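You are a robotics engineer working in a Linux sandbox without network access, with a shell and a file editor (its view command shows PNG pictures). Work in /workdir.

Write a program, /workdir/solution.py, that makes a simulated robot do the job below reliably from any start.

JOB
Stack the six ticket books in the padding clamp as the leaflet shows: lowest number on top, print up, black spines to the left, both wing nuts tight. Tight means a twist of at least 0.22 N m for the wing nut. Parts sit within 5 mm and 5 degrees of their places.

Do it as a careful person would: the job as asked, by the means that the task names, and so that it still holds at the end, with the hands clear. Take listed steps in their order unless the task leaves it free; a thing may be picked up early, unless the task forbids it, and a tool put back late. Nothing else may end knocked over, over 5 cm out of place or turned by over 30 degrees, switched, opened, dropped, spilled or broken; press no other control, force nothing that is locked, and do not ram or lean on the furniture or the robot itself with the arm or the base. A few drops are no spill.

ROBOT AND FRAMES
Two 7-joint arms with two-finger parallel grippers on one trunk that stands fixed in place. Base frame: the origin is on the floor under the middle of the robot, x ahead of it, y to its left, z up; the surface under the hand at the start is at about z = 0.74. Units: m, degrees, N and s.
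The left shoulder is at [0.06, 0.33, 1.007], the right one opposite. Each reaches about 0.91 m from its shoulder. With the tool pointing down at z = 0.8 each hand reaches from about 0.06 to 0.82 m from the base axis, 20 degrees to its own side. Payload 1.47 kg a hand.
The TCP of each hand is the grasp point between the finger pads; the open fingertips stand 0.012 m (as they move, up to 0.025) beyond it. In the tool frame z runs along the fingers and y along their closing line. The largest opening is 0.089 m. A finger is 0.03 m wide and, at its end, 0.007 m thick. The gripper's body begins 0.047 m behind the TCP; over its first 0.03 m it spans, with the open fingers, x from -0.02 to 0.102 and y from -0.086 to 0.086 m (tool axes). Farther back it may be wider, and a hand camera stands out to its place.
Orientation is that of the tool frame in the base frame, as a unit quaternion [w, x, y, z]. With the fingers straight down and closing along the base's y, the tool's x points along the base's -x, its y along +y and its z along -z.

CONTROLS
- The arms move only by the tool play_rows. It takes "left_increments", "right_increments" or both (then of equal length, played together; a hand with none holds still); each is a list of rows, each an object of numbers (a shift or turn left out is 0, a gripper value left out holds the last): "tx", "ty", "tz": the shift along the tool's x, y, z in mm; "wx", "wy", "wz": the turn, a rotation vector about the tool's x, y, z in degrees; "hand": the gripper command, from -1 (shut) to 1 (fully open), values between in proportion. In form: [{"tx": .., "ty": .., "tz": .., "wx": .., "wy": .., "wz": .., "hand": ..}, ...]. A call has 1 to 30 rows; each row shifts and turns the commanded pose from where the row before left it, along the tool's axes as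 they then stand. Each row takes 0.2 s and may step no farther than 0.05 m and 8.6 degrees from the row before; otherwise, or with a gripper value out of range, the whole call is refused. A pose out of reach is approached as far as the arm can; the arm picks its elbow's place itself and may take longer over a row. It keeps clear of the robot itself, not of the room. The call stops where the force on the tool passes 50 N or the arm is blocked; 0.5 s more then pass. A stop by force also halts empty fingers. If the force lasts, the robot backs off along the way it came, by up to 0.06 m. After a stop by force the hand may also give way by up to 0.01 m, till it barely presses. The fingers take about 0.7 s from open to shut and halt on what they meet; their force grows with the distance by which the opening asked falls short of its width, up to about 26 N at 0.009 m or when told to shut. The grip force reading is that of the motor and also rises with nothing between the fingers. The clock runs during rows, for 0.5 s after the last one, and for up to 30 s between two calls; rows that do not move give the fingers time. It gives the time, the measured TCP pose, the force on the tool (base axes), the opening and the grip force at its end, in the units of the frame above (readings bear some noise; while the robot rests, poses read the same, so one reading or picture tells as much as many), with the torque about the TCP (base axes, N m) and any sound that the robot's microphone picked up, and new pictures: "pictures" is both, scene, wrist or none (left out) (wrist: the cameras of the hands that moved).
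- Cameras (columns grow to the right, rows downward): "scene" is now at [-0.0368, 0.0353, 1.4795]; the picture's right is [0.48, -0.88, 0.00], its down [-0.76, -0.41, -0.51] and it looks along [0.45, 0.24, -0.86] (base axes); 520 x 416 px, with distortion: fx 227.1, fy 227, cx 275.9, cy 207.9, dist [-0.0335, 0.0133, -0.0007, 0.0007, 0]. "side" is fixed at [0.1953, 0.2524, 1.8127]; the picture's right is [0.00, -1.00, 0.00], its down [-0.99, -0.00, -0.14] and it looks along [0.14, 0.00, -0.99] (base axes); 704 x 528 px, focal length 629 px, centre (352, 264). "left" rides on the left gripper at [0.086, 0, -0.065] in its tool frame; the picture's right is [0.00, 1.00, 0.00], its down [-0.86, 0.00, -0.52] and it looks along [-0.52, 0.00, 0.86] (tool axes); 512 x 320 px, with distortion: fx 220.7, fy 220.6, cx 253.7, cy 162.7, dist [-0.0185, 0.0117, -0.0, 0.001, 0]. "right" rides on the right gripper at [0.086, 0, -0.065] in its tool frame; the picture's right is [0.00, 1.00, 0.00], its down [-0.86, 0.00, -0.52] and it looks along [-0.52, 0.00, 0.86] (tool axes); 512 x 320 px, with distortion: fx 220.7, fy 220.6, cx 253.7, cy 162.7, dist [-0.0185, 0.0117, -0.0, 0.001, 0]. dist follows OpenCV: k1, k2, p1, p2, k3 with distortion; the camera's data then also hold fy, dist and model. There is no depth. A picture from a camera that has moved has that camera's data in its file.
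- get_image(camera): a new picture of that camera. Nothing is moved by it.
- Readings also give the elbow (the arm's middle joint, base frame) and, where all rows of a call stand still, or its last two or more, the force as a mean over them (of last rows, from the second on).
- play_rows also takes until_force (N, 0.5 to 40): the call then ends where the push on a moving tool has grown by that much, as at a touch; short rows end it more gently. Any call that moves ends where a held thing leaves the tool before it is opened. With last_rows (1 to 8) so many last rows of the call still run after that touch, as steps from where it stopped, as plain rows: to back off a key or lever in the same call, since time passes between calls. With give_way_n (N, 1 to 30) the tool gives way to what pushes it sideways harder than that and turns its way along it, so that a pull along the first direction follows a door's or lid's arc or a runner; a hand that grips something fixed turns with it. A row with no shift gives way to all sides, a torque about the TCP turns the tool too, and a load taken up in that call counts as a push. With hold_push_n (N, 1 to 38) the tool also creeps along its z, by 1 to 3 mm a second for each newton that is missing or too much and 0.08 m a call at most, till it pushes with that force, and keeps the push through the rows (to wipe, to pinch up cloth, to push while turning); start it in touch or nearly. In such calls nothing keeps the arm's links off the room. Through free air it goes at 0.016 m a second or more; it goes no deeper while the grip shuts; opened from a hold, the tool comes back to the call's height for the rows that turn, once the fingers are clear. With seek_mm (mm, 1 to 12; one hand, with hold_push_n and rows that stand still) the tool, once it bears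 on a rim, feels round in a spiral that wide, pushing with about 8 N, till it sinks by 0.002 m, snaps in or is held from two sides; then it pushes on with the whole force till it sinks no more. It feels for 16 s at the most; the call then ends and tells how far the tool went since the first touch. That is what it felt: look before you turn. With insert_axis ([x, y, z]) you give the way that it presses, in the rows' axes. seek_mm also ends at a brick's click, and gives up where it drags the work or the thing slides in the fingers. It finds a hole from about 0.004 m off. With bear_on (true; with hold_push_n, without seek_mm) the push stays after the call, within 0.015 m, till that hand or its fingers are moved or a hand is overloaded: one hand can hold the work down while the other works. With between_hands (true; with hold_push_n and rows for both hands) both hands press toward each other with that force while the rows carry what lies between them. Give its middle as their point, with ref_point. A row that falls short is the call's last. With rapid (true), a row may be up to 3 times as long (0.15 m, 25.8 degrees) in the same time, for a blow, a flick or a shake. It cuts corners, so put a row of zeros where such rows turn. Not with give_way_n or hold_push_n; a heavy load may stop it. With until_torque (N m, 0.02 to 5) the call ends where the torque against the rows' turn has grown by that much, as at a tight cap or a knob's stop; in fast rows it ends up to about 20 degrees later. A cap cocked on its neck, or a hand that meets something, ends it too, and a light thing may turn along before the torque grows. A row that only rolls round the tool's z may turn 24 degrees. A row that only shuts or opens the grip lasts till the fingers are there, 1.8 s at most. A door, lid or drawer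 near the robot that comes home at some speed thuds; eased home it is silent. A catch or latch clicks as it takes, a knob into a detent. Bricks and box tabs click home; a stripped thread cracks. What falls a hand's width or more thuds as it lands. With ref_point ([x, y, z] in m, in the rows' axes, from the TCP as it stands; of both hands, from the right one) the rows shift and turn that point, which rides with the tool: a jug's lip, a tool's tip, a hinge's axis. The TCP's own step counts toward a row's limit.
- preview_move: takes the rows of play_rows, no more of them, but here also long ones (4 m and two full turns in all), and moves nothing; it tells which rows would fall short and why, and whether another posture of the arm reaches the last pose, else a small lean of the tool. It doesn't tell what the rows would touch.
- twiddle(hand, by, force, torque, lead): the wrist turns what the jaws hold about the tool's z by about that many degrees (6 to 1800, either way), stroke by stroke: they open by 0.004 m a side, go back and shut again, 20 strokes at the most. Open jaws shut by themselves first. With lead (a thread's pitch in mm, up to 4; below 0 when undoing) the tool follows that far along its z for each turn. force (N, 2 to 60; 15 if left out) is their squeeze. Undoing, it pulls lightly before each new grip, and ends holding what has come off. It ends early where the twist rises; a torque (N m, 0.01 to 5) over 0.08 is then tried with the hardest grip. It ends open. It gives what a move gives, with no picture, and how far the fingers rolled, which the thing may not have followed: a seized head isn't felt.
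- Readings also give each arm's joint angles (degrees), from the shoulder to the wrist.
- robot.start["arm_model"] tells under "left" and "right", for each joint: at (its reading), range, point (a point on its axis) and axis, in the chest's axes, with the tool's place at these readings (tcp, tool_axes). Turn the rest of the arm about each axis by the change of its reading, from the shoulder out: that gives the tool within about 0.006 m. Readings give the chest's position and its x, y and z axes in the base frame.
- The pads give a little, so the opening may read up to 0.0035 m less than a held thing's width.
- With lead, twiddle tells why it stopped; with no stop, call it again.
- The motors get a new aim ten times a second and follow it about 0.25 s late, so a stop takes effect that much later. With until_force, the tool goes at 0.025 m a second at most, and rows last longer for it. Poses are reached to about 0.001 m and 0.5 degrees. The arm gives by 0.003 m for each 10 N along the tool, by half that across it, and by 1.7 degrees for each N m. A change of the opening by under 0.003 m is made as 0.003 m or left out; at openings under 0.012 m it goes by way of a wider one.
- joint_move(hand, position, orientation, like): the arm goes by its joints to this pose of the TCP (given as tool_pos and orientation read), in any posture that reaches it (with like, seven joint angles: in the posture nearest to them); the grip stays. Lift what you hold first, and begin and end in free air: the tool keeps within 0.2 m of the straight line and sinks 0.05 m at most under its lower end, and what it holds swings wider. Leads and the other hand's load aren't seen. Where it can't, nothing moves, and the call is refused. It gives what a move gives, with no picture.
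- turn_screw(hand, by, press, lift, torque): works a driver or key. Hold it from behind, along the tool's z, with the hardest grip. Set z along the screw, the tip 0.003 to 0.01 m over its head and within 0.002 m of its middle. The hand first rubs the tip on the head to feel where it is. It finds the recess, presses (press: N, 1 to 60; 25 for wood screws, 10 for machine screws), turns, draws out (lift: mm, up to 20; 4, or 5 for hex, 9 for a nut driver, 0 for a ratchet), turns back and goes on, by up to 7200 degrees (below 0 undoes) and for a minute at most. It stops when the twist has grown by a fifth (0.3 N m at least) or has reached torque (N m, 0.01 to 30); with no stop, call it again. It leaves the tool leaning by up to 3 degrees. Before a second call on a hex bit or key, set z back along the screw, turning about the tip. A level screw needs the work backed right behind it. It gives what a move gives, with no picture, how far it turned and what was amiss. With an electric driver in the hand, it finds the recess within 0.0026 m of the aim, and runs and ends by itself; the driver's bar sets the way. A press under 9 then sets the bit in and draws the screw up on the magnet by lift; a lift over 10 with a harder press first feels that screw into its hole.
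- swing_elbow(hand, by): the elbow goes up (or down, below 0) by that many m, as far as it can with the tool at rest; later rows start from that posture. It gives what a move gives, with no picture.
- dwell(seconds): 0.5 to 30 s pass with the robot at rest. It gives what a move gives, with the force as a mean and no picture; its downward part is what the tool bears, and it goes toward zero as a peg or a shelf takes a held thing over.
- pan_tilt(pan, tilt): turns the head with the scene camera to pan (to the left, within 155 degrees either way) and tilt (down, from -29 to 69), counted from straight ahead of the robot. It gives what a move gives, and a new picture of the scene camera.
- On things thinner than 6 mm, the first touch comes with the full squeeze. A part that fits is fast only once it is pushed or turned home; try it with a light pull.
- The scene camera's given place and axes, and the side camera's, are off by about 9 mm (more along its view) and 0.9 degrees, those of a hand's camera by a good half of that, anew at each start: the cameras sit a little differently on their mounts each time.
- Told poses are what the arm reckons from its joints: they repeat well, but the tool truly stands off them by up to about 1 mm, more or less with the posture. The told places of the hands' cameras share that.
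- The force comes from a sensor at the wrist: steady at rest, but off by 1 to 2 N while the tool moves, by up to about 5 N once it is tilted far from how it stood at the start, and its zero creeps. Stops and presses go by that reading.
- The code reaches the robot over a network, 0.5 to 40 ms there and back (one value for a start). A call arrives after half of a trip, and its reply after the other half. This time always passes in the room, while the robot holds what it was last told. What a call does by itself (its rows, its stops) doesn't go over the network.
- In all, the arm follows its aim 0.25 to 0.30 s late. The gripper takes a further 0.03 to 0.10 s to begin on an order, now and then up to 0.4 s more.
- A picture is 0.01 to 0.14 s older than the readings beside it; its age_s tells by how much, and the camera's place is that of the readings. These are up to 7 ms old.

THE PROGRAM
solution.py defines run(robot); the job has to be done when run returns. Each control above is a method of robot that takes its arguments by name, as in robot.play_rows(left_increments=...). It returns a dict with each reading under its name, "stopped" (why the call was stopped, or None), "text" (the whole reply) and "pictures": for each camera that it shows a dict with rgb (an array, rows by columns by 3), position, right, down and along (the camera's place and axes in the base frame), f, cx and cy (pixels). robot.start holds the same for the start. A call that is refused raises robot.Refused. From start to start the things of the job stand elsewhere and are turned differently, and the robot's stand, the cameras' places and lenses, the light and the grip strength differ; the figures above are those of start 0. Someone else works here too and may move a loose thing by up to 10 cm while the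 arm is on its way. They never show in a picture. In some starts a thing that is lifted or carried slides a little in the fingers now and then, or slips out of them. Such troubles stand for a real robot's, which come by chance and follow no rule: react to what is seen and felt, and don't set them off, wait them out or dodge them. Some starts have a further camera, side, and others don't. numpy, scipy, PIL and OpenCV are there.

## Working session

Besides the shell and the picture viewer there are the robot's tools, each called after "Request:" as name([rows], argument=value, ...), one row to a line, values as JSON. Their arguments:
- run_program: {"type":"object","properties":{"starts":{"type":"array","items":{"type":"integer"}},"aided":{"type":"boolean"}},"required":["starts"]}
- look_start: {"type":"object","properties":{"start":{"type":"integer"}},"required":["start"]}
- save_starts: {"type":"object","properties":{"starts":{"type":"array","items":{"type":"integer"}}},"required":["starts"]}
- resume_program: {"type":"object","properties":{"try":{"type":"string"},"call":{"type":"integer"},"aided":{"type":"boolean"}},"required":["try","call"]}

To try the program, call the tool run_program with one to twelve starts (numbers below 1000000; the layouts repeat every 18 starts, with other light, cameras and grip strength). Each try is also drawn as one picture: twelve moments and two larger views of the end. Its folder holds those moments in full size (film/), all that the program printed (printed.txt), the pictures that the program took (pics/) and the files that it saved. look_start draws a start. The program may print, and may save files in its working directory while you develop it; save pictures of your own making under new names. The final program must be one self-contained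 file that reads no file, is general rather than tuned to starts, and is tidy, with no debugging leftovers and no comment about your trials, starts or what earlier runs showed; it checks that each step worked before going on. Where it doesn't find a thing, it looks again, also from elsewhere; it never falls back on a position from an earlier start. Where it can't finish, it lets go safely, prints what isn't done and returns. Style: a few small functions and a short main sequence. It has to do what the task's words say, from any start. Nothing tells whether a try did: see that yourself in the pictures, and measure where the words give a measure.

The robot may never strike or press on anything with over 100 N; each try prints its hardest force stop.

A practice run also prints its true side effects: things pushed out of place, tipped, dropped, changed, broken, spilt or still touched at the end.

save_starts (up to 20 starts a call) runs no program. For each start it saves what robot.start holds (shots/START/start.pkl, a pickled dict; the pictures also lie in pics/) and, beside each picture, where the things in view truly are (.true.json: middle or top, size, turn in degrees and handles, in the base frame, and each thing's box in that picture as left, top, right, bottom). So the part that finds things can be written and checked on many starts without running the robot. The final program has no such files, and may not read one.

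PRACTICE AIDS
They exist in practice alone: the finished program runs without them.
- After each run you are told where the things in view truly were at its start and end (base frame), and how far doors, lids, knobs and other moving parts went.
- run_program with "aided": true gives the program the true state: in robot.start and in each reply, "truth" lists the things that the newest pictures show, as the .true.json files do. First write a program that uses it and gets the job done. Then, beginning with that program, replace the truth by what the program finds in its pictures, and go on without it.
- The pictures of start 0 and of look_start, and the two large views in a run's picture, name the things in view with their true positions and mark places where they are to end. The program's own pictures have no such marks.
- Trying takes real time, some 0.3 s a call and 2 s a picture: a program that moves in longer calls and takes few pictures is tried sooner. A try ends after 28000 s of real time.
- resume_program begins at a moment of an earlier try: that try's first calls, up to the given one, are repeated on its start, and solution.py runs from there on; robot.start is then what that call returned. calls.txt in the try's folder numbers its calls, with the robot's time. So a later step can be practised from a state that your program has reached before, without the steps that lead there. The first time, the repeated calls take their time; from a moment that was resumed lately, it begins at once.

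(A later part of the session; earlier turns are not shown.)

Request:
run_program(starts=[36,37,38,39,44,45,46,47,48,49,52,53], aided=true)

```text
start 36: the program ran to its end; ended at 1242 s after 731 calls; force stops 0; side effects: none; picture: runs/032_start36/film.png
truly, at the start (base frame, m): corner guide middle [0.522, 0.048, 0.819], turned -90.0 degrees; corner guide middle [0.523, -0.022, 0.819], turned -90.0 degrees; orange ticket book middle [0.279, 0.569, 0.76], turned -89.0 degrees; blue ticket book middle [0.372, 0.0, 0.76], turned -90.0 degrees; green ticket book middle [0.451, 0.48, 0.76], turned -90.0 degrees; pink ticket book middle [0.372, 0.48, 0.76], turned -90.0 degrees; yellow ticket book middle [0.292, -0.021, 0.76], turned 98.0 degrees; white ticket book middle [0.53, 0.48, 0.76], turned -90.0 degrees; pressing board middle [0.451, 0.0, 0.758], turned -90.0 degrees; pressing board middle [0.47, 0.24, 0.758], turned -90.0 degrees; top bar middle [0.531, 0.24, 0.758], turned -90.0 degrees; steel collar middle [0.512, 0.603, 0.756], turned 109.0 degrees; steel collar middle [0.25, 0.092, 0.751], turned -55.0 degrees; wing nut middle [0.414, 0.615, 0.763], turned -146.0 degrees; wing nut middle [0.473, -0.13, 0.763], turned -13.0 degrees; padding clamp base middle [0.367, 0.24, 0.839], turned -90.0 degrees
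truly, at the end (base frame, m): corner guide middle [0.388, 0.174, 0.824], turned -90.0 degrees; corner guide middle [0.387, 0.305, 0.823], turned 0.0 degrees; orange ticket book middle [0.365, 0.24, 0.793], turned -89.0 degrees; blue ticket book middle [0.365, 0.24, 0.809], turned -92.0 degrees; green ticket book middle [0.366, 0.238, 0.824], turned -90.0 degrees; pink ticket book middle [0.366, 0.238, 0.84], turned -90.0 degrees; yellow ticket book middle [0.366, 0.239, 0.856], turned -90.0 degrees; white ticket book middle [0.366, 0.239, 0.872], turned -90.0 degrees; pressing board middle [0.366, 0.239, 0.78], turned 91.0 degrees; pressing board middle [0.366, 0.238, 0.886], turned 90.0 degrees; top bar middle [0.366, 0.241, 0.898], turned -90.0 degrees; steel collar middle [0.366, 0.132, 0.908], turned 161.0 degrees; steel collar middle [0.366, 0.347, 0.908], turned 96.0 degrees; wing nut middle [0.367, 0.132, 0.923], turned 119.0 degrees; wing nut middle [0.367, 0.348, 0.922], turned 171.0 degrees; padding clamp base middle [0.367, 0.24, 0.839], turned -90.0 degrees
[730] The books are stacked in the clamp and both wing nuts are tight.
sim 1242s calls 731 views 125 real 1214s cpu 66s

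start 37: the program ran to its end; ended at 1145 s after 645 calls; force stops 0; side effects: none; picture: runs/032_start37/film.png
truly, at the start (base frame, m): corner guide middle [0.573, -0.053, 0.819], turned -90.0 degrees; corner guide middle [0.573, -0.123, 0.819], turned -90.0 degrees; orange ticket book middle [0.344, 0.38, 0.76], turned -90.0 degrees; blue ticket book middle [0.423, -0.087, 0.76], turned -86.0 degrees; green ticket book middle [0.501, 0.38, 0.76], turned -90.0 degrees; pink ticket book middle [0.422, 0.38, 0.76], turned -90.0 degrees; yellow ticket book middle [0.344, -0.1, 0.76], turned -90.0 degrees; white ticket book middle [0.58, 0.38, 0.76], turned -90.0 degrees; pressing board middle [0.501, -0.1, 0.758], turned -90.0 degrees; pressing board middle [0.52, 0.14, 0.758], turned -90.0 degrees; top bar middle [0.581, 0.14, 0.758], turned -90.0 degrees; steel collar middle [0.507, 0.479, 0.756], turned -148.0 degrees; steel collar middle [0.556, -0.182, 0.756], turned -179.0 degrees; wing nut middle [0.372, 0.5, 0.763], turned 35.0 degrees; wing nut middle [0.455, -0.225, 0.763], turned -164.0 degrees; padding clamp base middle [0.417, 0.14, 0.839], turned -90.0 degrees
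truly, at the end (base frame, m): corner guide middle [0.438, 0.205, 0.823], turned 0.0 degrees; corner guide middle [0.438, 0.075, 0.823], turned -90.0 degrees; orange ticket book middle [0.415, 0.14, 0.793], turned -92.0 degrees; blue ticket book middle [0.415, 0.14, 0.809], turned -92.0 degrees; green ticket book middle [0.415, 0.14, 0.825], turned -90.0 degrees; pink ticket book middle [0.416, 0.141, 0.84], turned -90.0 degrees; yellow ticket book middle [0.415, 0.14, 0.856], turned -90.0 degrees; white ticket book middle [0.415, 0.14, 0.872], turned -90.0 degrees; pressing board middle [0.416, 0.139, 0.78], turned -91.0 degrees; pressing board middle [0.416, 0.14, 0.886], turned 90.0 degrees; top bar middle [0.416, 0.14, 0.898], turned 90.0 degrees; steel collar middle [0.416, 0.031, 0.908], turned -120.0 degrees; steel collar middle [0.417, 0.247, 0.908], turned -165.0 degrees; wing nut middle [0.417, 0.248, 0.923], turned 0.0 degrees; wing nut middle [0.417, 0.032, 0.923], turned -143.0 degrees
[644] The books are stacked in the clamp and both wing nuts are tight.
sim 1145s calls 645 views 118 real 1167s cpu 59s

start 38: the program ran to its end; ended at 1303 s after 745 calls; force stops 0; side effects: none; picture: runs/032_start38/film.png
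truly, at the start (base frame, m): corner guide middle [0.523, -0.052, 0.819], turned -90.0 degrees; corner guide middle [0.523, -0.122, 0.819], turned -90.0 degrees; orange ticket book middle [0.267, 0.474, 0.76], turned 82.0 degrees; blue ticket book middle [0.372, -0.1, 0.76], turned -90.0 degrees; green ticket book middle [0.451, 0.38, 0.76], turned -90.0 degrees; pink ticket book middle [0.372, 0.38, 0.76], turned -90.0 degrees; yellow ticket book middle [0.294, -0.1, 0.76], turned -90.0 degrees; white ticket book middle [0.544, 0.443, 0.76], turned 95.0 degrees; pressing board middle [0.451, -0.1, 0.758], turned -90.0 degrees; pressing board middle [0.47, 0.14, 0.758], turned -90.0 degrees; top bar middle [0.531, 0.14, 0.758], turned -90.0 degrees; steel collar middle [0.267, 0.235, 0.756], turned 24.0 degrees; steel collar middle [0.575, -0.18, 0.751], turned -57.0 degrees; wing nut middle [0.352, 0.498, 0.763], turned 0.0 degrees; wing nut middle [0.323, -0.241, 0.763], turned 44.0 degrees; padding clamp base middle [0.367, 0.14, 0.839], turned -90.0 degrees
truly, at the end (base frame, m): corner guide middle [0.387, 0.076, 0.823], turned -90.0 degrees; corner guide middle [0.387, 0.206, 0.823], turned 0.0 degrees; orange ticket book middle [0.364, 0.141, 0.793], turned -91.0 degrees; blue ticket book middle [0.365, 0.141, 0.809], turned -91.0 degrees; green ticket book middle [0.366, 0.141, 0.824], turned -90.0 degrees; pink ticket book middle [0.366, 0.14, 0.84], turned -90.0 degrees; yellow ticket book middle [0.366, 0.142, 0.856], turned -90.0 degrees; white ticket book middle [0.366, 0.14, 0.872], turned -90.0 degrees; pressing board middle [0.365, 0.14, 0.78], turned -91.0 degrees; pressing board middle [0.366, 0.141, 0.886], turned -90.0 degrees; top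 bar middle [0.367, 0.141, 0.898], turned -90.0 degrees; steel collar middle [0.367, 0.032, 0.908], turned 30.0 degrees; steel collar middle [0.367, 0.248, 0.908], turned 137.0 degrees; wing nut middle [0.367, 0.032, 0.922], turned 90.0 degrees; wing nut middle [0.367, 0.248, 0.923], turned 0.0 degrees
[230] Trouble with the ticket book: the fingers missed it.
[743] The books are stacked in the clamp and both wing nuts are tight.
sim 1303s calls 745 views 126 real 1317s cpu 66s

start 39: the program ran to its end; ended at 1490 s after 838 calls; force stops 0; side effects: none; picture: runs/032_start39/film.png
truly, at the start (base frame, m): corner guide middle [0.573, -0.002, 0.819], turned -90.0 degrees; corner guide middle [0.573, -0.072, 0.819], turned -90.0 degrees; orange ticket book middle [0.344, 0.43, 0.76], turned -90.0 degrees; blue ticket book middle [0.422, -0.05, 0.76], turned -90.0 degrees; green ticket book middle [0.501, 0.43, 0.76], turned -90.0 degrees; pink ticket book middle [0.422, 0.43, 0.76], turned -90.0 degrees; yellow ticket book middle [0.344, -0.05, 0.76], turned -90.0 degrees; white ticket book middle [0.58, 0.43, 0.76], turned -90.0 degrees; pressing board middle [0.501, -0.05, 0.758], turned -90.0 degrees; pressing board middle [0.52, 0.19, 0.758], turned -90.0 degrees; top bar middle [0.581, 0.19, 0.758], turned -90.0 degrees; steel collar middle [0.306, 0.585, 0.752], turned -139.0 degrees; steel collar middle [0.507, -0.206, 0.751], turned 38.0 degrees; wing nut middle [0.462, 0.6, 0.749], turned 178.0 degrees; wing nut middle [0.464, -0.156, 0.763], turned -85.0 degrees; padding clamp base middle [0.417, 0.19, 0.839], turned -90.0 degrees
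truly, at the end (base frame, m): corner guide middle [0.436, 0.124, 0.824], turned -90.0 degrees; corner guide middle [0.437, 0.254, 0.823], turned 0.0 degrees; orange ticket book middle [0.415, 0.189, 0.793], turned -91.0 degrees; blue ticket book middle [0.414, 0.19, 0.809], turned -91.0 degrees; green ticket book middle [0.415, 0.19, 0.824], turned -90.0 degrees; pink ticket book middle [0.416, 0.189, 0.84], turned -90.0 degrees; yellow ticket book middle [0.415, 0.19, 0.856], turned -91.0 degrees; white ticket book middle [0.415, 0.19, 0.872], turned -90.0 degrees; pressing board middle [0.415, 0.189, 0.78], turned -91.0 degrees; pressing board middle [0.416, 0.189, 0.886], turned 90.0 degrees; top bar middle [0.416, 0.19, 0.898], turned 90.0 degrees; steel collar middle [0.415, 0.082, 0.907], turned 106.0 degrees; steel collar middle [0.417, 0.298, 0.908], turned 134.0 degrees; wing nut middle [0.415, 0.082, 0.922], turned 88.0 degrees; wing nut middle [0.416, 0.298, 0.923], turned 58.0 degrees
[366] Trouble with the collar: the left arm was stopped: stopped in row 10 (left hand): the held thing left the tool; the commanded pose is now the measured
[435] Trouble with the collar: the fingers missed it.
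[837] The books are stacked in the clamp and both wing nuts are tight.
sim 1490s calls 838 views 143 real 1431s cpu 85s

start 44: the program ran to its end; ended at 1059 s after 616 calls; force stops 0; side effects: none; picture: runs/032_start44/film.png
truly, at the start (base frame, m): corner guide middle [0.523, 0.047, 0.819], turned -90.0 degrees; corner guide middle [0.523, -0.023, 0.819], turned -90.0 degrees; orange ticket book middle [0.294, 0.48, 0.76], turned -90.0 degrees; blue ticket book middle [0.372, 0.0, 0.76], turned -90.0 degrees; green ticket book middle [0.451, 0.48, 0.76], turned -90.0 degrees; pink ticket book middle [0.372, 0.48, 0.76], turned -90.0 degrees; yellow ticket book middle [0.294, 0.0, 0.76], turned -90.0 degrees; white ticket book middle [0.53, 0.48, 0.76], turned -90.0 degrees; pressing board middle [0.451, 0.0, 0.758], turned -90.0 degrees; pressing board middle [0.47, 0.24, 0.758], turned -90.0 degrees; top bar middle [0.531, 0.24, 0.758], turned -90.0 degrees; steel collar middle [0.267, 0.601, 0.756], turned -173.0 degrees; steel collar middle [0.522, -0.134, 0.756], turned -93.0 degrees; wing nut middle [0.352, 0.598, 0.763], turned 0.0 degrees; wing nut middle [0.463, -0.129, 0.763], turned 167.0 degrees; padding clamp base middle [0.367, 0.24, 0.839], turned -90.0 degrees
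truly, at the end (base frame, m): corner guide middle [0.386, 0.174, 0.823], turned -90.0 degrees; corner guide middle [0.387, 0.305, 0.823], turned 0.0 degrees; orange ticket book middle [0.365, 0.239, 0.794], turned -89.0 degrees; blue ticket book middle [0.364, 0.24, 0.81], turned -92.0 degrees; green ticket book middle [0.366, 0.239, 0.826], turned -90.0 degrees; pink ticket book middle [0.366, 0.238, 0.842], turned -90.0 degrees; yellow ticket book middle [0.365, 0.24, 0.858], turned -90.0 degrees; white ticket book middle [0.365, 0.239, 0.874], turned -90.0 degrees; pressing board middle [0.365, 0.239, 0.78], turned 91.0 degrees; pressing board middle [0.366, 0.239, 0.888], turned -90.0 degrees; top bar middle [0.365, 0.241, 0.9], turned -90.0 degrees; steel collar middle [0.366, 0.348, 0.91], turned 150.0 degrees; steel collar middle [0.365, 0.132, 0.91], turned -46.0 degrees; wing nut middle [0.366, 0.132, 0.925], turned -167.0 degrees; wing nut middle [0.367, 0.348, 0.925], turned 158.0 degrees; padding clamp base middle [0.366, 0.24, 0.839], turned -90.0 degrees
[144] Trouble with the ticket book: something is in the fingers' way.
[615] The books are stacked in the clamp and both wing nuts are tight.
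sim 1059s calls 616 views 114 real 1031s cpu 61s

start 45: the program ran to its end; ended at 1166 s after 675 calls; force stops 0; side effects: none; picture: runs/032_start45/film.png
truly, at the start (base frame, m): corner guide middle [0.573, -0.002, 0.819], turned -90.0 degrees; corner guide middle [0.573, -0.072, 0.819], turned -90.0 degrees; orange ticket book middle [0.344, 0.43, 0.76], turned -90.0 degrees; blue ticket book middle [0.422, -0.05, 0.76], turned -90.0 degrees; green ticket book middle [0.501, 0.43, 0.76], turned -90.0 degrees; pink ticket book middle [0.422, 0.43, 0.76], turned -90.0 degrees; yellow ticket book middle [0.344, -0.05, 0.76], turned -90.0 degrees; white ticket book middle [0.58, 0.43, 0.76], turned -90.0 degrees; pressing board middle [0.501, -0.05, 0.758], turned -90.0 degrees; pressing board middle [0.52, 0.19, 0.758], turned -90.0 degrees; top bar middle [0.581, 0.19, 0.758], turned -90.0 degrees; steel collar middle [0.347, 0.586, 0.752], turned -19.0 degrees; steel collar middle [0.58, -0.166, 0.756], turned 81.0 degrees; wing nut middle [0.433, 0.566, 0.763], turned 146.0 degrees; wing nut middle [0.406, -0.198, 0.763], turned 161.0 degrees; padding clamp base middle [0.417, 0.19, 0.839], turned -90.0 degrees
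truly, at the end (base frame, m): corner guide middle [0.437, 0.125, 0.823], turned -90.0 degrees; corner guide middle [0.438, 0.255, 0.823], turned -1.0 degrees; orange ticket book middle [0.415, 0.191, 0.793], turned -92.0 degrees; blue ticket book middle [0.414, 0.189, 0.809], turned -91.0 degrees; green ticket book middle [0.415, 0.19, 0.824], turned -90.0 degrees; pink ticket book middle [0.414, 0.191, 0.84], turned -90.0 degrees; yellow ticket book middle [0.415, 0.19, 0.856], turned -91.0 degrees; white ticket book middle [0.415, 0.191, 0.872], turned -90.0 degrees; pressing board middle [0.416, 0.19, 0.78], turned -92.0 degrees; pressing board middle [0.415, 0.19, 0.886], turned -90.0 degrees; top bar middle [0.416, 0.19, 0.898], turned 90.0 degrees; steel collar middle [0.416, 0.297, 0.908], turned 37.0 degrees; steel collar middle [0.415, 0.082, 0.908], turned 113.0 degrees; wing nut middle [0.417, 0.298, 0.922], turned 43.0 degrees; wing nut middle [0.416, 0.082, 0.923], turned -120.0 degrees
[674] The books are stacked in the clamp and both wing nuts are tight.
sim 1166s calls 675 views 121 real 1132s cpu 65s

start 46: the program ran to its end; ended at 1971 s after 1051 calls; force stops 0; side effects: none; picture: runs/032_start46/film.png
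truly, at the start (base frame, m): corner guide middle [0.623, -0.002, 0.819], turned -90.0 degrees; corner guide middle [0.623, -0.072, 0.819], turned -90.0 degrees; orange ticket book middle [0.394, 0.43, 0.76], turned -90.0 degrees; blue ticket book middle [0.472, -0.05, 0.76], turned -90.0 degrees; green ticket book middle [0.551, 0.43, 0.76], turned -90.0 degrees; pink ticket book middle [0.472, 0.43, 0.76], turned -90.0 degrees; yellow ticket book middle [0.394, -0.05, 0.76], turned -90.0 degrees; white ticket book middle [0.63, 0.43, 0.76], turned -90.0 degrees; pressing board middle [0.585, -0.158, 0.758], turned 155.0 degrees; pressing board middle [0.57, 0.19, 0.758], turned -90.0 degrees; top bar middle [0.631, 0.19, 0.758], turned -90.0 degrees; steel collar middle [0.598, 0.588, 0.751], turned -115.0 degrees; steel collar middle [0.675, -0.068, 0.751], turned 21.0 degrees; wing nut middle [0.473, 0.597, 0.749], turned 163.0 degrees; wing nut middle [0.465, -0.213, 0.753], turned 119.0 degrees; padding clamp base middle [0.467, 0.19, 0.839], turned -90.0 degrees
truly, at the end (base frame, m): corner guide middle [0.487, 0.125, 0.823], turned -90.0 degrees; corner guide middle [0.488, 0.255, 0.823], turned 0.0 degrees; orange ticket book middle [0.465, 0.19, 0.794], turned -91.0 degrees; blue ticket book middle [0.465, 0.191, 0.81], turned -91.0 degrees; green ticket book middle [0.465, 0.189, 0.826], turned -90.0 degrees; pink ticket book middle [0.465, 0.191, 0.842], turned -90.0 degrees; yellow ticket book middle [0.464, 0.191, 0.858], turned -90.0 degrees; white ticket book middle [0.465, 0.189, 0.874], turned -90.0 degrees; pressing board middle [0.466, 0.191, 0.78], turned -89.0 degrees; pressing board middle [0.464, 0.192, 0.888], turned 90.0 degrees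; top bar middle [0.467, 0.19, 0.9], turned 90.0 degrees; steel collar middle [0.467, 0.081, 0.909], turned 60.0 degrees; steel collar middle [0.467, 0.298, 0.91], turned 59.0 degrees; wing nut middle [0.481, 0.596, 0.749], turned 131.0 degrees; wing nut middle [0.467, 0.082, 0.93], turned 1.0 degrees
[378] Trouble with the collar: the hand can't get at it.
[394] Trouble with the collar: the hand can't get at it.
[475] Trouble with the collar: it is not where it was.
[556] Trouble with the collar: it is not where it was.
[608] Trouble with the collar: it is not where it was.
[660] Trouble with the collar: it is not where it was.
[778] Trouble with the wing nut: the fingers missed it.
[793] Trouble with the wing nut: the hand can't get at it.
[807] Trouble with the wing nut: the hand can't get at it.
[821] Trouble with the wing nut: the hand can't get at it.
[899] Trouble with the wing nut: the hand can't get at it.
[914] Trouble with the wing nut: the hand can't get at it.
[928] Trouble with the wing nut: the hand can't get at it.
[942] Trouble with the wing nut: the hand can't get at it.
[971] Trouble with the wing nut: the hand can't get at it.
[999] Trouble with the wing nut: the hand can't get at it.
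[1023] Trouble with the wing nut: the hand can't get at it.
[1046] Trouble with the wing nut: the hand can't get at it.
[1048] Stopped: the wing nut could not be put in its place. Not done: wing nut, tightening the nuts.
sim 1971s calls 1051 views 251 real 1603s cpu 200s

start 47: the program ran to its end; ended at 1302 s after 733 calls; force stops 0; side effects: none; picture: runs/032_start47/film.png
truly, at the start (base frame, m): corner guide middle [0.623, 0.047, 0.819], turned -90.0 degrees; corner guide middle [0.623, -0.023, 0.819], turned -90.0 degrees; orange ticket book middle [0.363, 0.457, 0.76], turned 102.0 degrees; blue ticket book middle [0.472, 0.0, 0.76], turned -90.0 degrees; green ticket book middle [0.551, 0.48, 0.76], turned -90.0 degrees; pink ticket book middle [0.472, 0.48, 0.76], turned -90.0 degrees; yellow ticket book middle [0.394, 0.0, 0.76], turned -90.0 degrees; white ticket book middle [0.637, 0.505, 0.76], turned 103.0 degrees; pressing board middle [0.551, 0.0, 0.758], turned -90.0 degrees; pressing board middle [0.57, 0.24, 0.758], turned -90.0 degrees; top bar middle [0.631, 0.24, 0.758], turned -90.0 degrees; steel collar middle [0.44, 0.642, 0.752], turned -3.0 degrees; steel collar middle [0.377, -0.13, 0.756], turned 166.0 degrees; wing nut middle [0.406, 0.571, 0.763], turned 22.0 degrees; wing nut middle [0.416, -0.169, 0.749], turned 164.0 degrees; padding clamp base middle [0.467, 0.24, 0.839], turned -90.0 degrees
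truly, at the end (base frame, m): corner guide middle [0.487, 0.176, 0.823], turned -88.0 degrees; corner guide middle [0.487, 0.306, 0.823], turned 2.0 degrees; orange ticket book middle [0.465, 0.241, 0.793], turned -88.0 degrees; blue ticket book middle [0.464, 0.24, 0.809], turned -90.0 degrees; green ticket book middle [0.466, 0.242, 0.825], turned -90.0 degrees; pink ticket book middle [0.465, 0.241, 0.84], turned -89.0 degrees; yellow ticket book middle [0.466, 0.24, 0.856], turned -89.0 degrees; white ticket book middle [0.465, 0.24, 0.872], turned -89.0 degrees; pressing board middle [0.465, 0.241, 0.78], turned -91.0 degrees; pressing board middle [0.466, 0.241, 0.886], turned -89.0 degrees; top bar middle [0.466, 0.241, 0.898], turned 91.0 degrees; steel collar middle [0.465, 0.349, 0.908], turned 58.0 degrees; steel collar middle [0.468, 0.133, 0.908], turned 133.0 degrees; wing nut middle [0.467, 0.133, 0.923], turned -69.0 degrees; wing nut middle [0.466, 0.349, 0.923], turned 179.0 degrees; padding clamp base middle [0.466, 0.241, 0.839], turned -90.0 degrees
[388] Trouble with the collar: the fingers missed it.
[475] Trouble with the wing nut: the fingers missed it.
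[731] The books are stacked in the clamp and both wing nuts are tight.
sim 1302s calls 733 views 135 real 1233s cpu 77s

start 48: the program ran to its end; ended at 1160 s after 668 calls; force stops 0; side effects: none; picture: runs/032_start48/film.png
truly, at the start (base frame, m): corner guide middle [0.522, 0.098, 0.819], turned -90.0 degrees; corner guide middle [0.522, 0.028, 0.819], turned -90.0 degrees; orange ticket book middle [0.294, 0.53, 0.76], turned -90.0 degrees; blue ticket book middle [0.372, 0.05, 0.76], turned -90.0 degrees; green ticket book middle [0.451, 0.53, 0.76], turned -90.0 degrees; pink ticket book middle [0.372, 0.53, 0.76], turned -90.0 degrees; yellow ticket book middle [0.294, 0.05, 0.76], turned -90.0 degrees; white ticket book middle [0.53, 0.53, 0.76], turned -90.0 degrees; pressing board middle [0.526, -0.062, 0.758], turned 153.0 degrees; pressing board middle [0.47, 0.29, 0.758], turned -90.0 degrees; top bar middle [0.531, 0.29, 0.758], turned -90.0 degrees; steel collar middle [0.554, 0.648, 0.756], turned 147.0 degrees; steel collar middle [0.27, 0.183, 0.756], turned -58.0 degrees; wing nut middle [0.352, 0.634, 0.763], turned 68.0 degrees; wing nut middle [0.315, -0.082, 0.763], turned -97.0 degrees; padding clamp base middle [0.367, 0.29, 0.839], turned -90.0 degrees
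truly, at the end (base frame, m): corner guide middle [0.388, 0.224, 0.823], turned -90.0 degrees; corner guide middle [0.39, 0.354, 0.823], turned -1.0 degrees; orange ticket book middle [0.367, 0.289, 0.793], turned -90.0 degrees; blue ticket book middle [0.366, 0.29, 0.809], turned -93.0 degrees; green ticket book middle [0.368, 0.288, 0.825], turned -91.0 degrees; pink ticket book middle [0.367, 0.289, 0.84], turned -91.0 degrees; yellow ticket book middle [0.366, 0.29, 0.856], turned -91.0 degrees; white ticket book middle [0.366, 0.288, 0.872], turned -91.0 degrees; pressing board middle [0.367, 0.289, 0.78], turned 91.0 degrees; pressing board middle [0.368, 0.288, 0.886], turned -91.0 degrees; top bar middle [0.368, 0.289, 0.898], turned -91.0 degrees; steel collar middle [0.37, 0.397, 0.908], turned 43.0 degrees; steel collar middle [0.366, 0.181, 0.908], turned -60.0 degrees; wing nut middle [0.367, 0.181, 0.923], turned 0.0 degrees; wing nut middle [0.37, 0.397, 0.923], turned -85.0 degrees; padding clamp base middle [0.369, 0.289, 0.839], turned -91.0 degrees
[667] The books are stacked in the clamp and both wing nuts are tight.
sim 1160s calls 668 views 118 real 1112s cpu 59s

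start 49: the program ran to its end; ended at 1187 s after 726 calls; force stops 0; side effects: none; picture: runs/032_start49/film.png
truly, at the start (base frame, m): corner guide middle [0.572, 0.098, 0.819], turned -90.0 degrees; corner guide middle [0.572, 0.028, 0.819], turned -90.0 degrees; orange ticket book middle [0.344, 0.53, 0.76], turned -90.0 degrees; blue ticket book middle [0.474, 0.075, 0.76], turned -9.0 degrees; green ticket book middle [0.501, 0.53, 0.76], turned -90.0 degrees; pink ticket book middle [0.422, 0.53, 0.76], turned -90.0 degrees; yellow ticket book middle [0.344, 0.05, 0.76], turned -90.0 degrees; white ticket book middle [0.58, 0.53, 0.76], turned -90.0 degrees; pressing board middle [0.579, -0.088, 0.758], turned 165.0 degrees; pressing board middle [0.52, 0.29, 0.758], turned -90.0 degrees; top bar middle [0.581, 0.29, 0.758], turned -90.0 degrees; steel collar middle [0.615, 0.635, 0.756], turned -136.0 degrees; steel collar middle [0.329, -0.072, 0.756], turned 83.0 degrees; wing nut middle [0.414, 0.658, 0.763], turned -154.0 degrees; wing nut middle [0.423, -0.079, 0.763], turned 77.0 degrees; padding clamp base middle [0.417, 0.29, 0.839], turned -90.0 degrees
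truly, at the end (base frame, m): corner guide middle [0.438, 0.223, 0.824], turned -90.0 degrees; corner guide middle [0.437, 0.355, 0.823], turned -1.0 degrees; orange ticket book middle [0.415, 0.289, 0.794], turned -88.0 degrees; blue ticket book middle [0.415, 0.289, 0.809], turned -91.0 degrees; green ticket book middle [0.416, 0.288, 0.825], turned -90.0 degrees; pink ticket book middle [0.416, 0.288, 0.841], turned -90.0 degrees; yellow ticket book middle [0.415, 0.29, 0.857], turned -90.0 degrees; white ticket book middle [0.415, 0.289, 0.873], turned -90.0 degrees; pressing board middle [0.415, 0.29, 0.78], turned -89.0 degrees; pressing board middle [0.416, 0.289, 0.887], turned -89.0 degrees; top bar middle [0.415, 0.29, 0.899], turned 90.0 degrees; steel collar middle [0.416, 0.398, 0.907], turned 92.0 degrees; steel collar middle [0.415, 0.183, 0.91], turned 55.0 degrees; wing nut middle [0.416, 0.182, 0.925], turned 66.0 degrees; wing nut middle [0.417, 0.398, 0.922], turned 151.0 degrees; padding clamp base middle [0.416, 0.29, 0.839], turned -90.0 degrees
[316] Trouble with the top bar: something is in the fingers' way.
[725] The books are stacked in the clamp and both wing nuts are tight.
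sim 1187s calls 726 views 122 real 1200s cpu 60s

start 52: the program ran to its end; ended at 1412 s after 820 calls; force stops 0; side effects: none; picture: runs/032_start52/film.png
truly, at the start (base frame, m): corner guide middle [0.522, 0.048, 0.819], turned -90.0 degrees; corner guide middle [0.523, -0.022, 0.819], turned -90.0 degrees; orange ticket book middle [0.294, 0.48, 0.76], turned -90.0 degrees; blue ticket book middle [0.372, 0.0, 0.76], turned -90.0 degrees; green ticket book middle [0.451, 0.48, 0.76], turned -90.0 degrees; pink ticket book middle [0.372, 0.48, 0.76], turned -90.0 degrees; yellow ticket book middle [0.294, 0.0, 0.76], turned -90.0 degrees; white ticket book middle [0.537, 0.533, 0.76], turned -85.0 degrees; pressing board middle [0.451, 0.0, 0.758], turned -90.0 degrees; pressing board middle [0.47, 0.24, 0.758], turned -90.0 degrees; top bar middle [0.531, 0.24, 0.758], turned -90.0 degrees; steel collar middle [0.432, 0.598, 0.756], turned -90.0 degrees; steel collar middle [0.286, -0.121, 0.756], turned -23.0 degrees; wing nut middle [0.389, 0.588, 0.763], turned -62.0 degrees; wing nut middle [0.447, -0.104, 0.763], turned -41.0 degrees; padding clamp base middle [0.367, 0.24, 0.839], turned -90.0 degrees
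truly, at the end (base frame, m): corner guide middle [0.387, 0.175, 0.823], turned -90.0 degrees; corner guide middle [0.387, 0.305, 0.824], turned -1.0 degrees; orange ticket book middle [0.366, 0.24, 0.794], turned -91.0 degrees; blue ticket book middle [0.365, 0.24, 0.81], turned -91.0 degrees; green ticket book middle [0.367, 0.24, 0.826], turned -90.0 degrees; pink ticket book middle [0.367, 0.24, 0.842], turned -90.0 degrees; yellow ticket book middle [0.366, 0.241, 0.858], turned -90.0 degrees; white ticket book middle [0.366, 0.239, 0.874], turned -90.0 degrees; pressing board middle [0.365, 0.24, 0.78], turned 91.0 degrees; pressing board middle [0.366, 0.239, 0.888], turned -90.0 degrees; top bar middle [0.367, 0.241, 0.9], turned -90.0 degrees; steel collar middle [0.366, 0.348, 0.91], turned -88.0 degrees; steel collar middle [0.366, 0.132, 0.91], turned 67.0 degrees; wing nut middle [0.367, 0.132, 0.925], turned 8.0 degrees; wing nut middle [0.367, 0.348, 0.925], turned 164.0 degrees; padding clamp base middle [0.367, 0.24, 0.839], turned -90.0 degrees
[64] Trouble with the corner guide: it doesn't sit in its place.
[180] Trouble with the corner guide: it doesn't sit in its place.
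[305] Trouble with the ticket book: the left arm was stopped: stopped in row 4 (left hand): the held thing left the tool; the commanded pose is now the meas
[332] Trouble with the ticket book: it has slid in the fingers.
[818] The books are stacked in the clamp and both wing nuts are tight.
sim 1412s calls 820 views 160 real 1278s cpu 88s

start 53: the program ran to its end; ended at 1474 s after 833 calls; force stops 0; side effects: none; picture: runs/032_start53/film.png
truly, at the start (base frame, m): corner guide middle [0.573, -0.103, 0.819], turned -90.0 degrees; corner guide middle [0.573, -0.173, 0.819], turned -90.0 degrees; orange ticket book middle [0.303, 0.262, 0.759], turned -95.0 degrees; blue ticket book middle [0.423, -0.132, 0.76], turned 82.0 degrees; green ticket book middle [0.501, 0.33, 0.76], turned -90.0 degrees; pink ticket book middle [0.393, 0.312, 0.76], turned -101.0 degrees; yellow ticket book middle [0.344, -0.15, 0.76], turned -90.0 degrees; white ticket book middle [0.58, 0.33, 0.76], turned -90.0 degrees; pressing board middle [0.501, -0.15, 0.758], turned -90.0 degrees; pressing board middle [0.52, 0.09, 0.758], turned -90.0 degrees; top bar middle [0.581, 0.09, 0.758], turned -90.0 degrees; steel collar middle [0.497, 0.475, 0.756], turned -173.0 degrees; steel collar middle [0.451, -0.294, 0.756], turned -87.0 degrees; wing nut middle [0.368, 0.502, 0.749], turned -11.0 degrees; wing nut middle [0.385, -0.321, 0.748], turned 6.0 degrees; padding clamp base middle [0.417, 0.09, 0.839], turned -90.0 degrees
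truly, at the end (base frame, m): corner guide middle [0.438, 0.155, 0.823], turned -1.0 degrees; corner guide middle [0.438, 0.025, 0.823], turned -88.0 degrees; orange ticket book middle [0.415, 0.089, 0.793], turned -90.0 degrees; blue ticket book middle [0.416, 0.089, 0.809], turned -88.0 degrees; green ticket book middle [0.416, 0.09, 0.825], turned -90.0 degrees; pink ticket book middle [0.416, 0.089, 0.84], turned -90.0 degrees; yellow ticket book middle [0.417, 0.089, 0.856], turned -90.0 degrees; white ticket book middle [0.417, 0.089, 0.872], turned -90.0 degrees; pressing board middle [0.416, 0.09, 0.886], turned -90.0 degrees; pressing board middle [0.415, 0.09, 0.78], turned 90.0 degrees; top bar middle [0.417, 0.09, 0.898], turned 90.0 degrees; steel collar middle [0.417, 0.197, 0.908], turned 171.0 degrees; steel collar middle [0.417, -0.018, 0.908], turned -119.0 degrees; wing nut middle [0.417, -0.018, 0.923], turned 79.0 degrees; wing nut middle [0.417, 0.198, 0.923], turned -120.0 degrees
[115] Trouble with the pressing board: something is in the fingers' way.
[831] The books are stacked in the clamp and both wing nuts are tight.
sim 1474s calls 833 views 143 real 1310s cpu 88s
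```

```bash
cd /workdir && wc -l src/*.py && ls runs | tail -15
```

```text
  265 src/a_core.py
  204 src/b_vision.py
   61 src/c_parts.py
  164 src/d_find.py
   50 src/e_plan.py
  401 src/f_bench.py
   99 src/zz_hooks.py
 1244 total
031_start28
031_start29
031_start30
032_start36
032_start37
032_start38
032_start39
032_start44
032_start45
032_start46
032_start47
032_start48
032_start49
032_start52
032_start53
```

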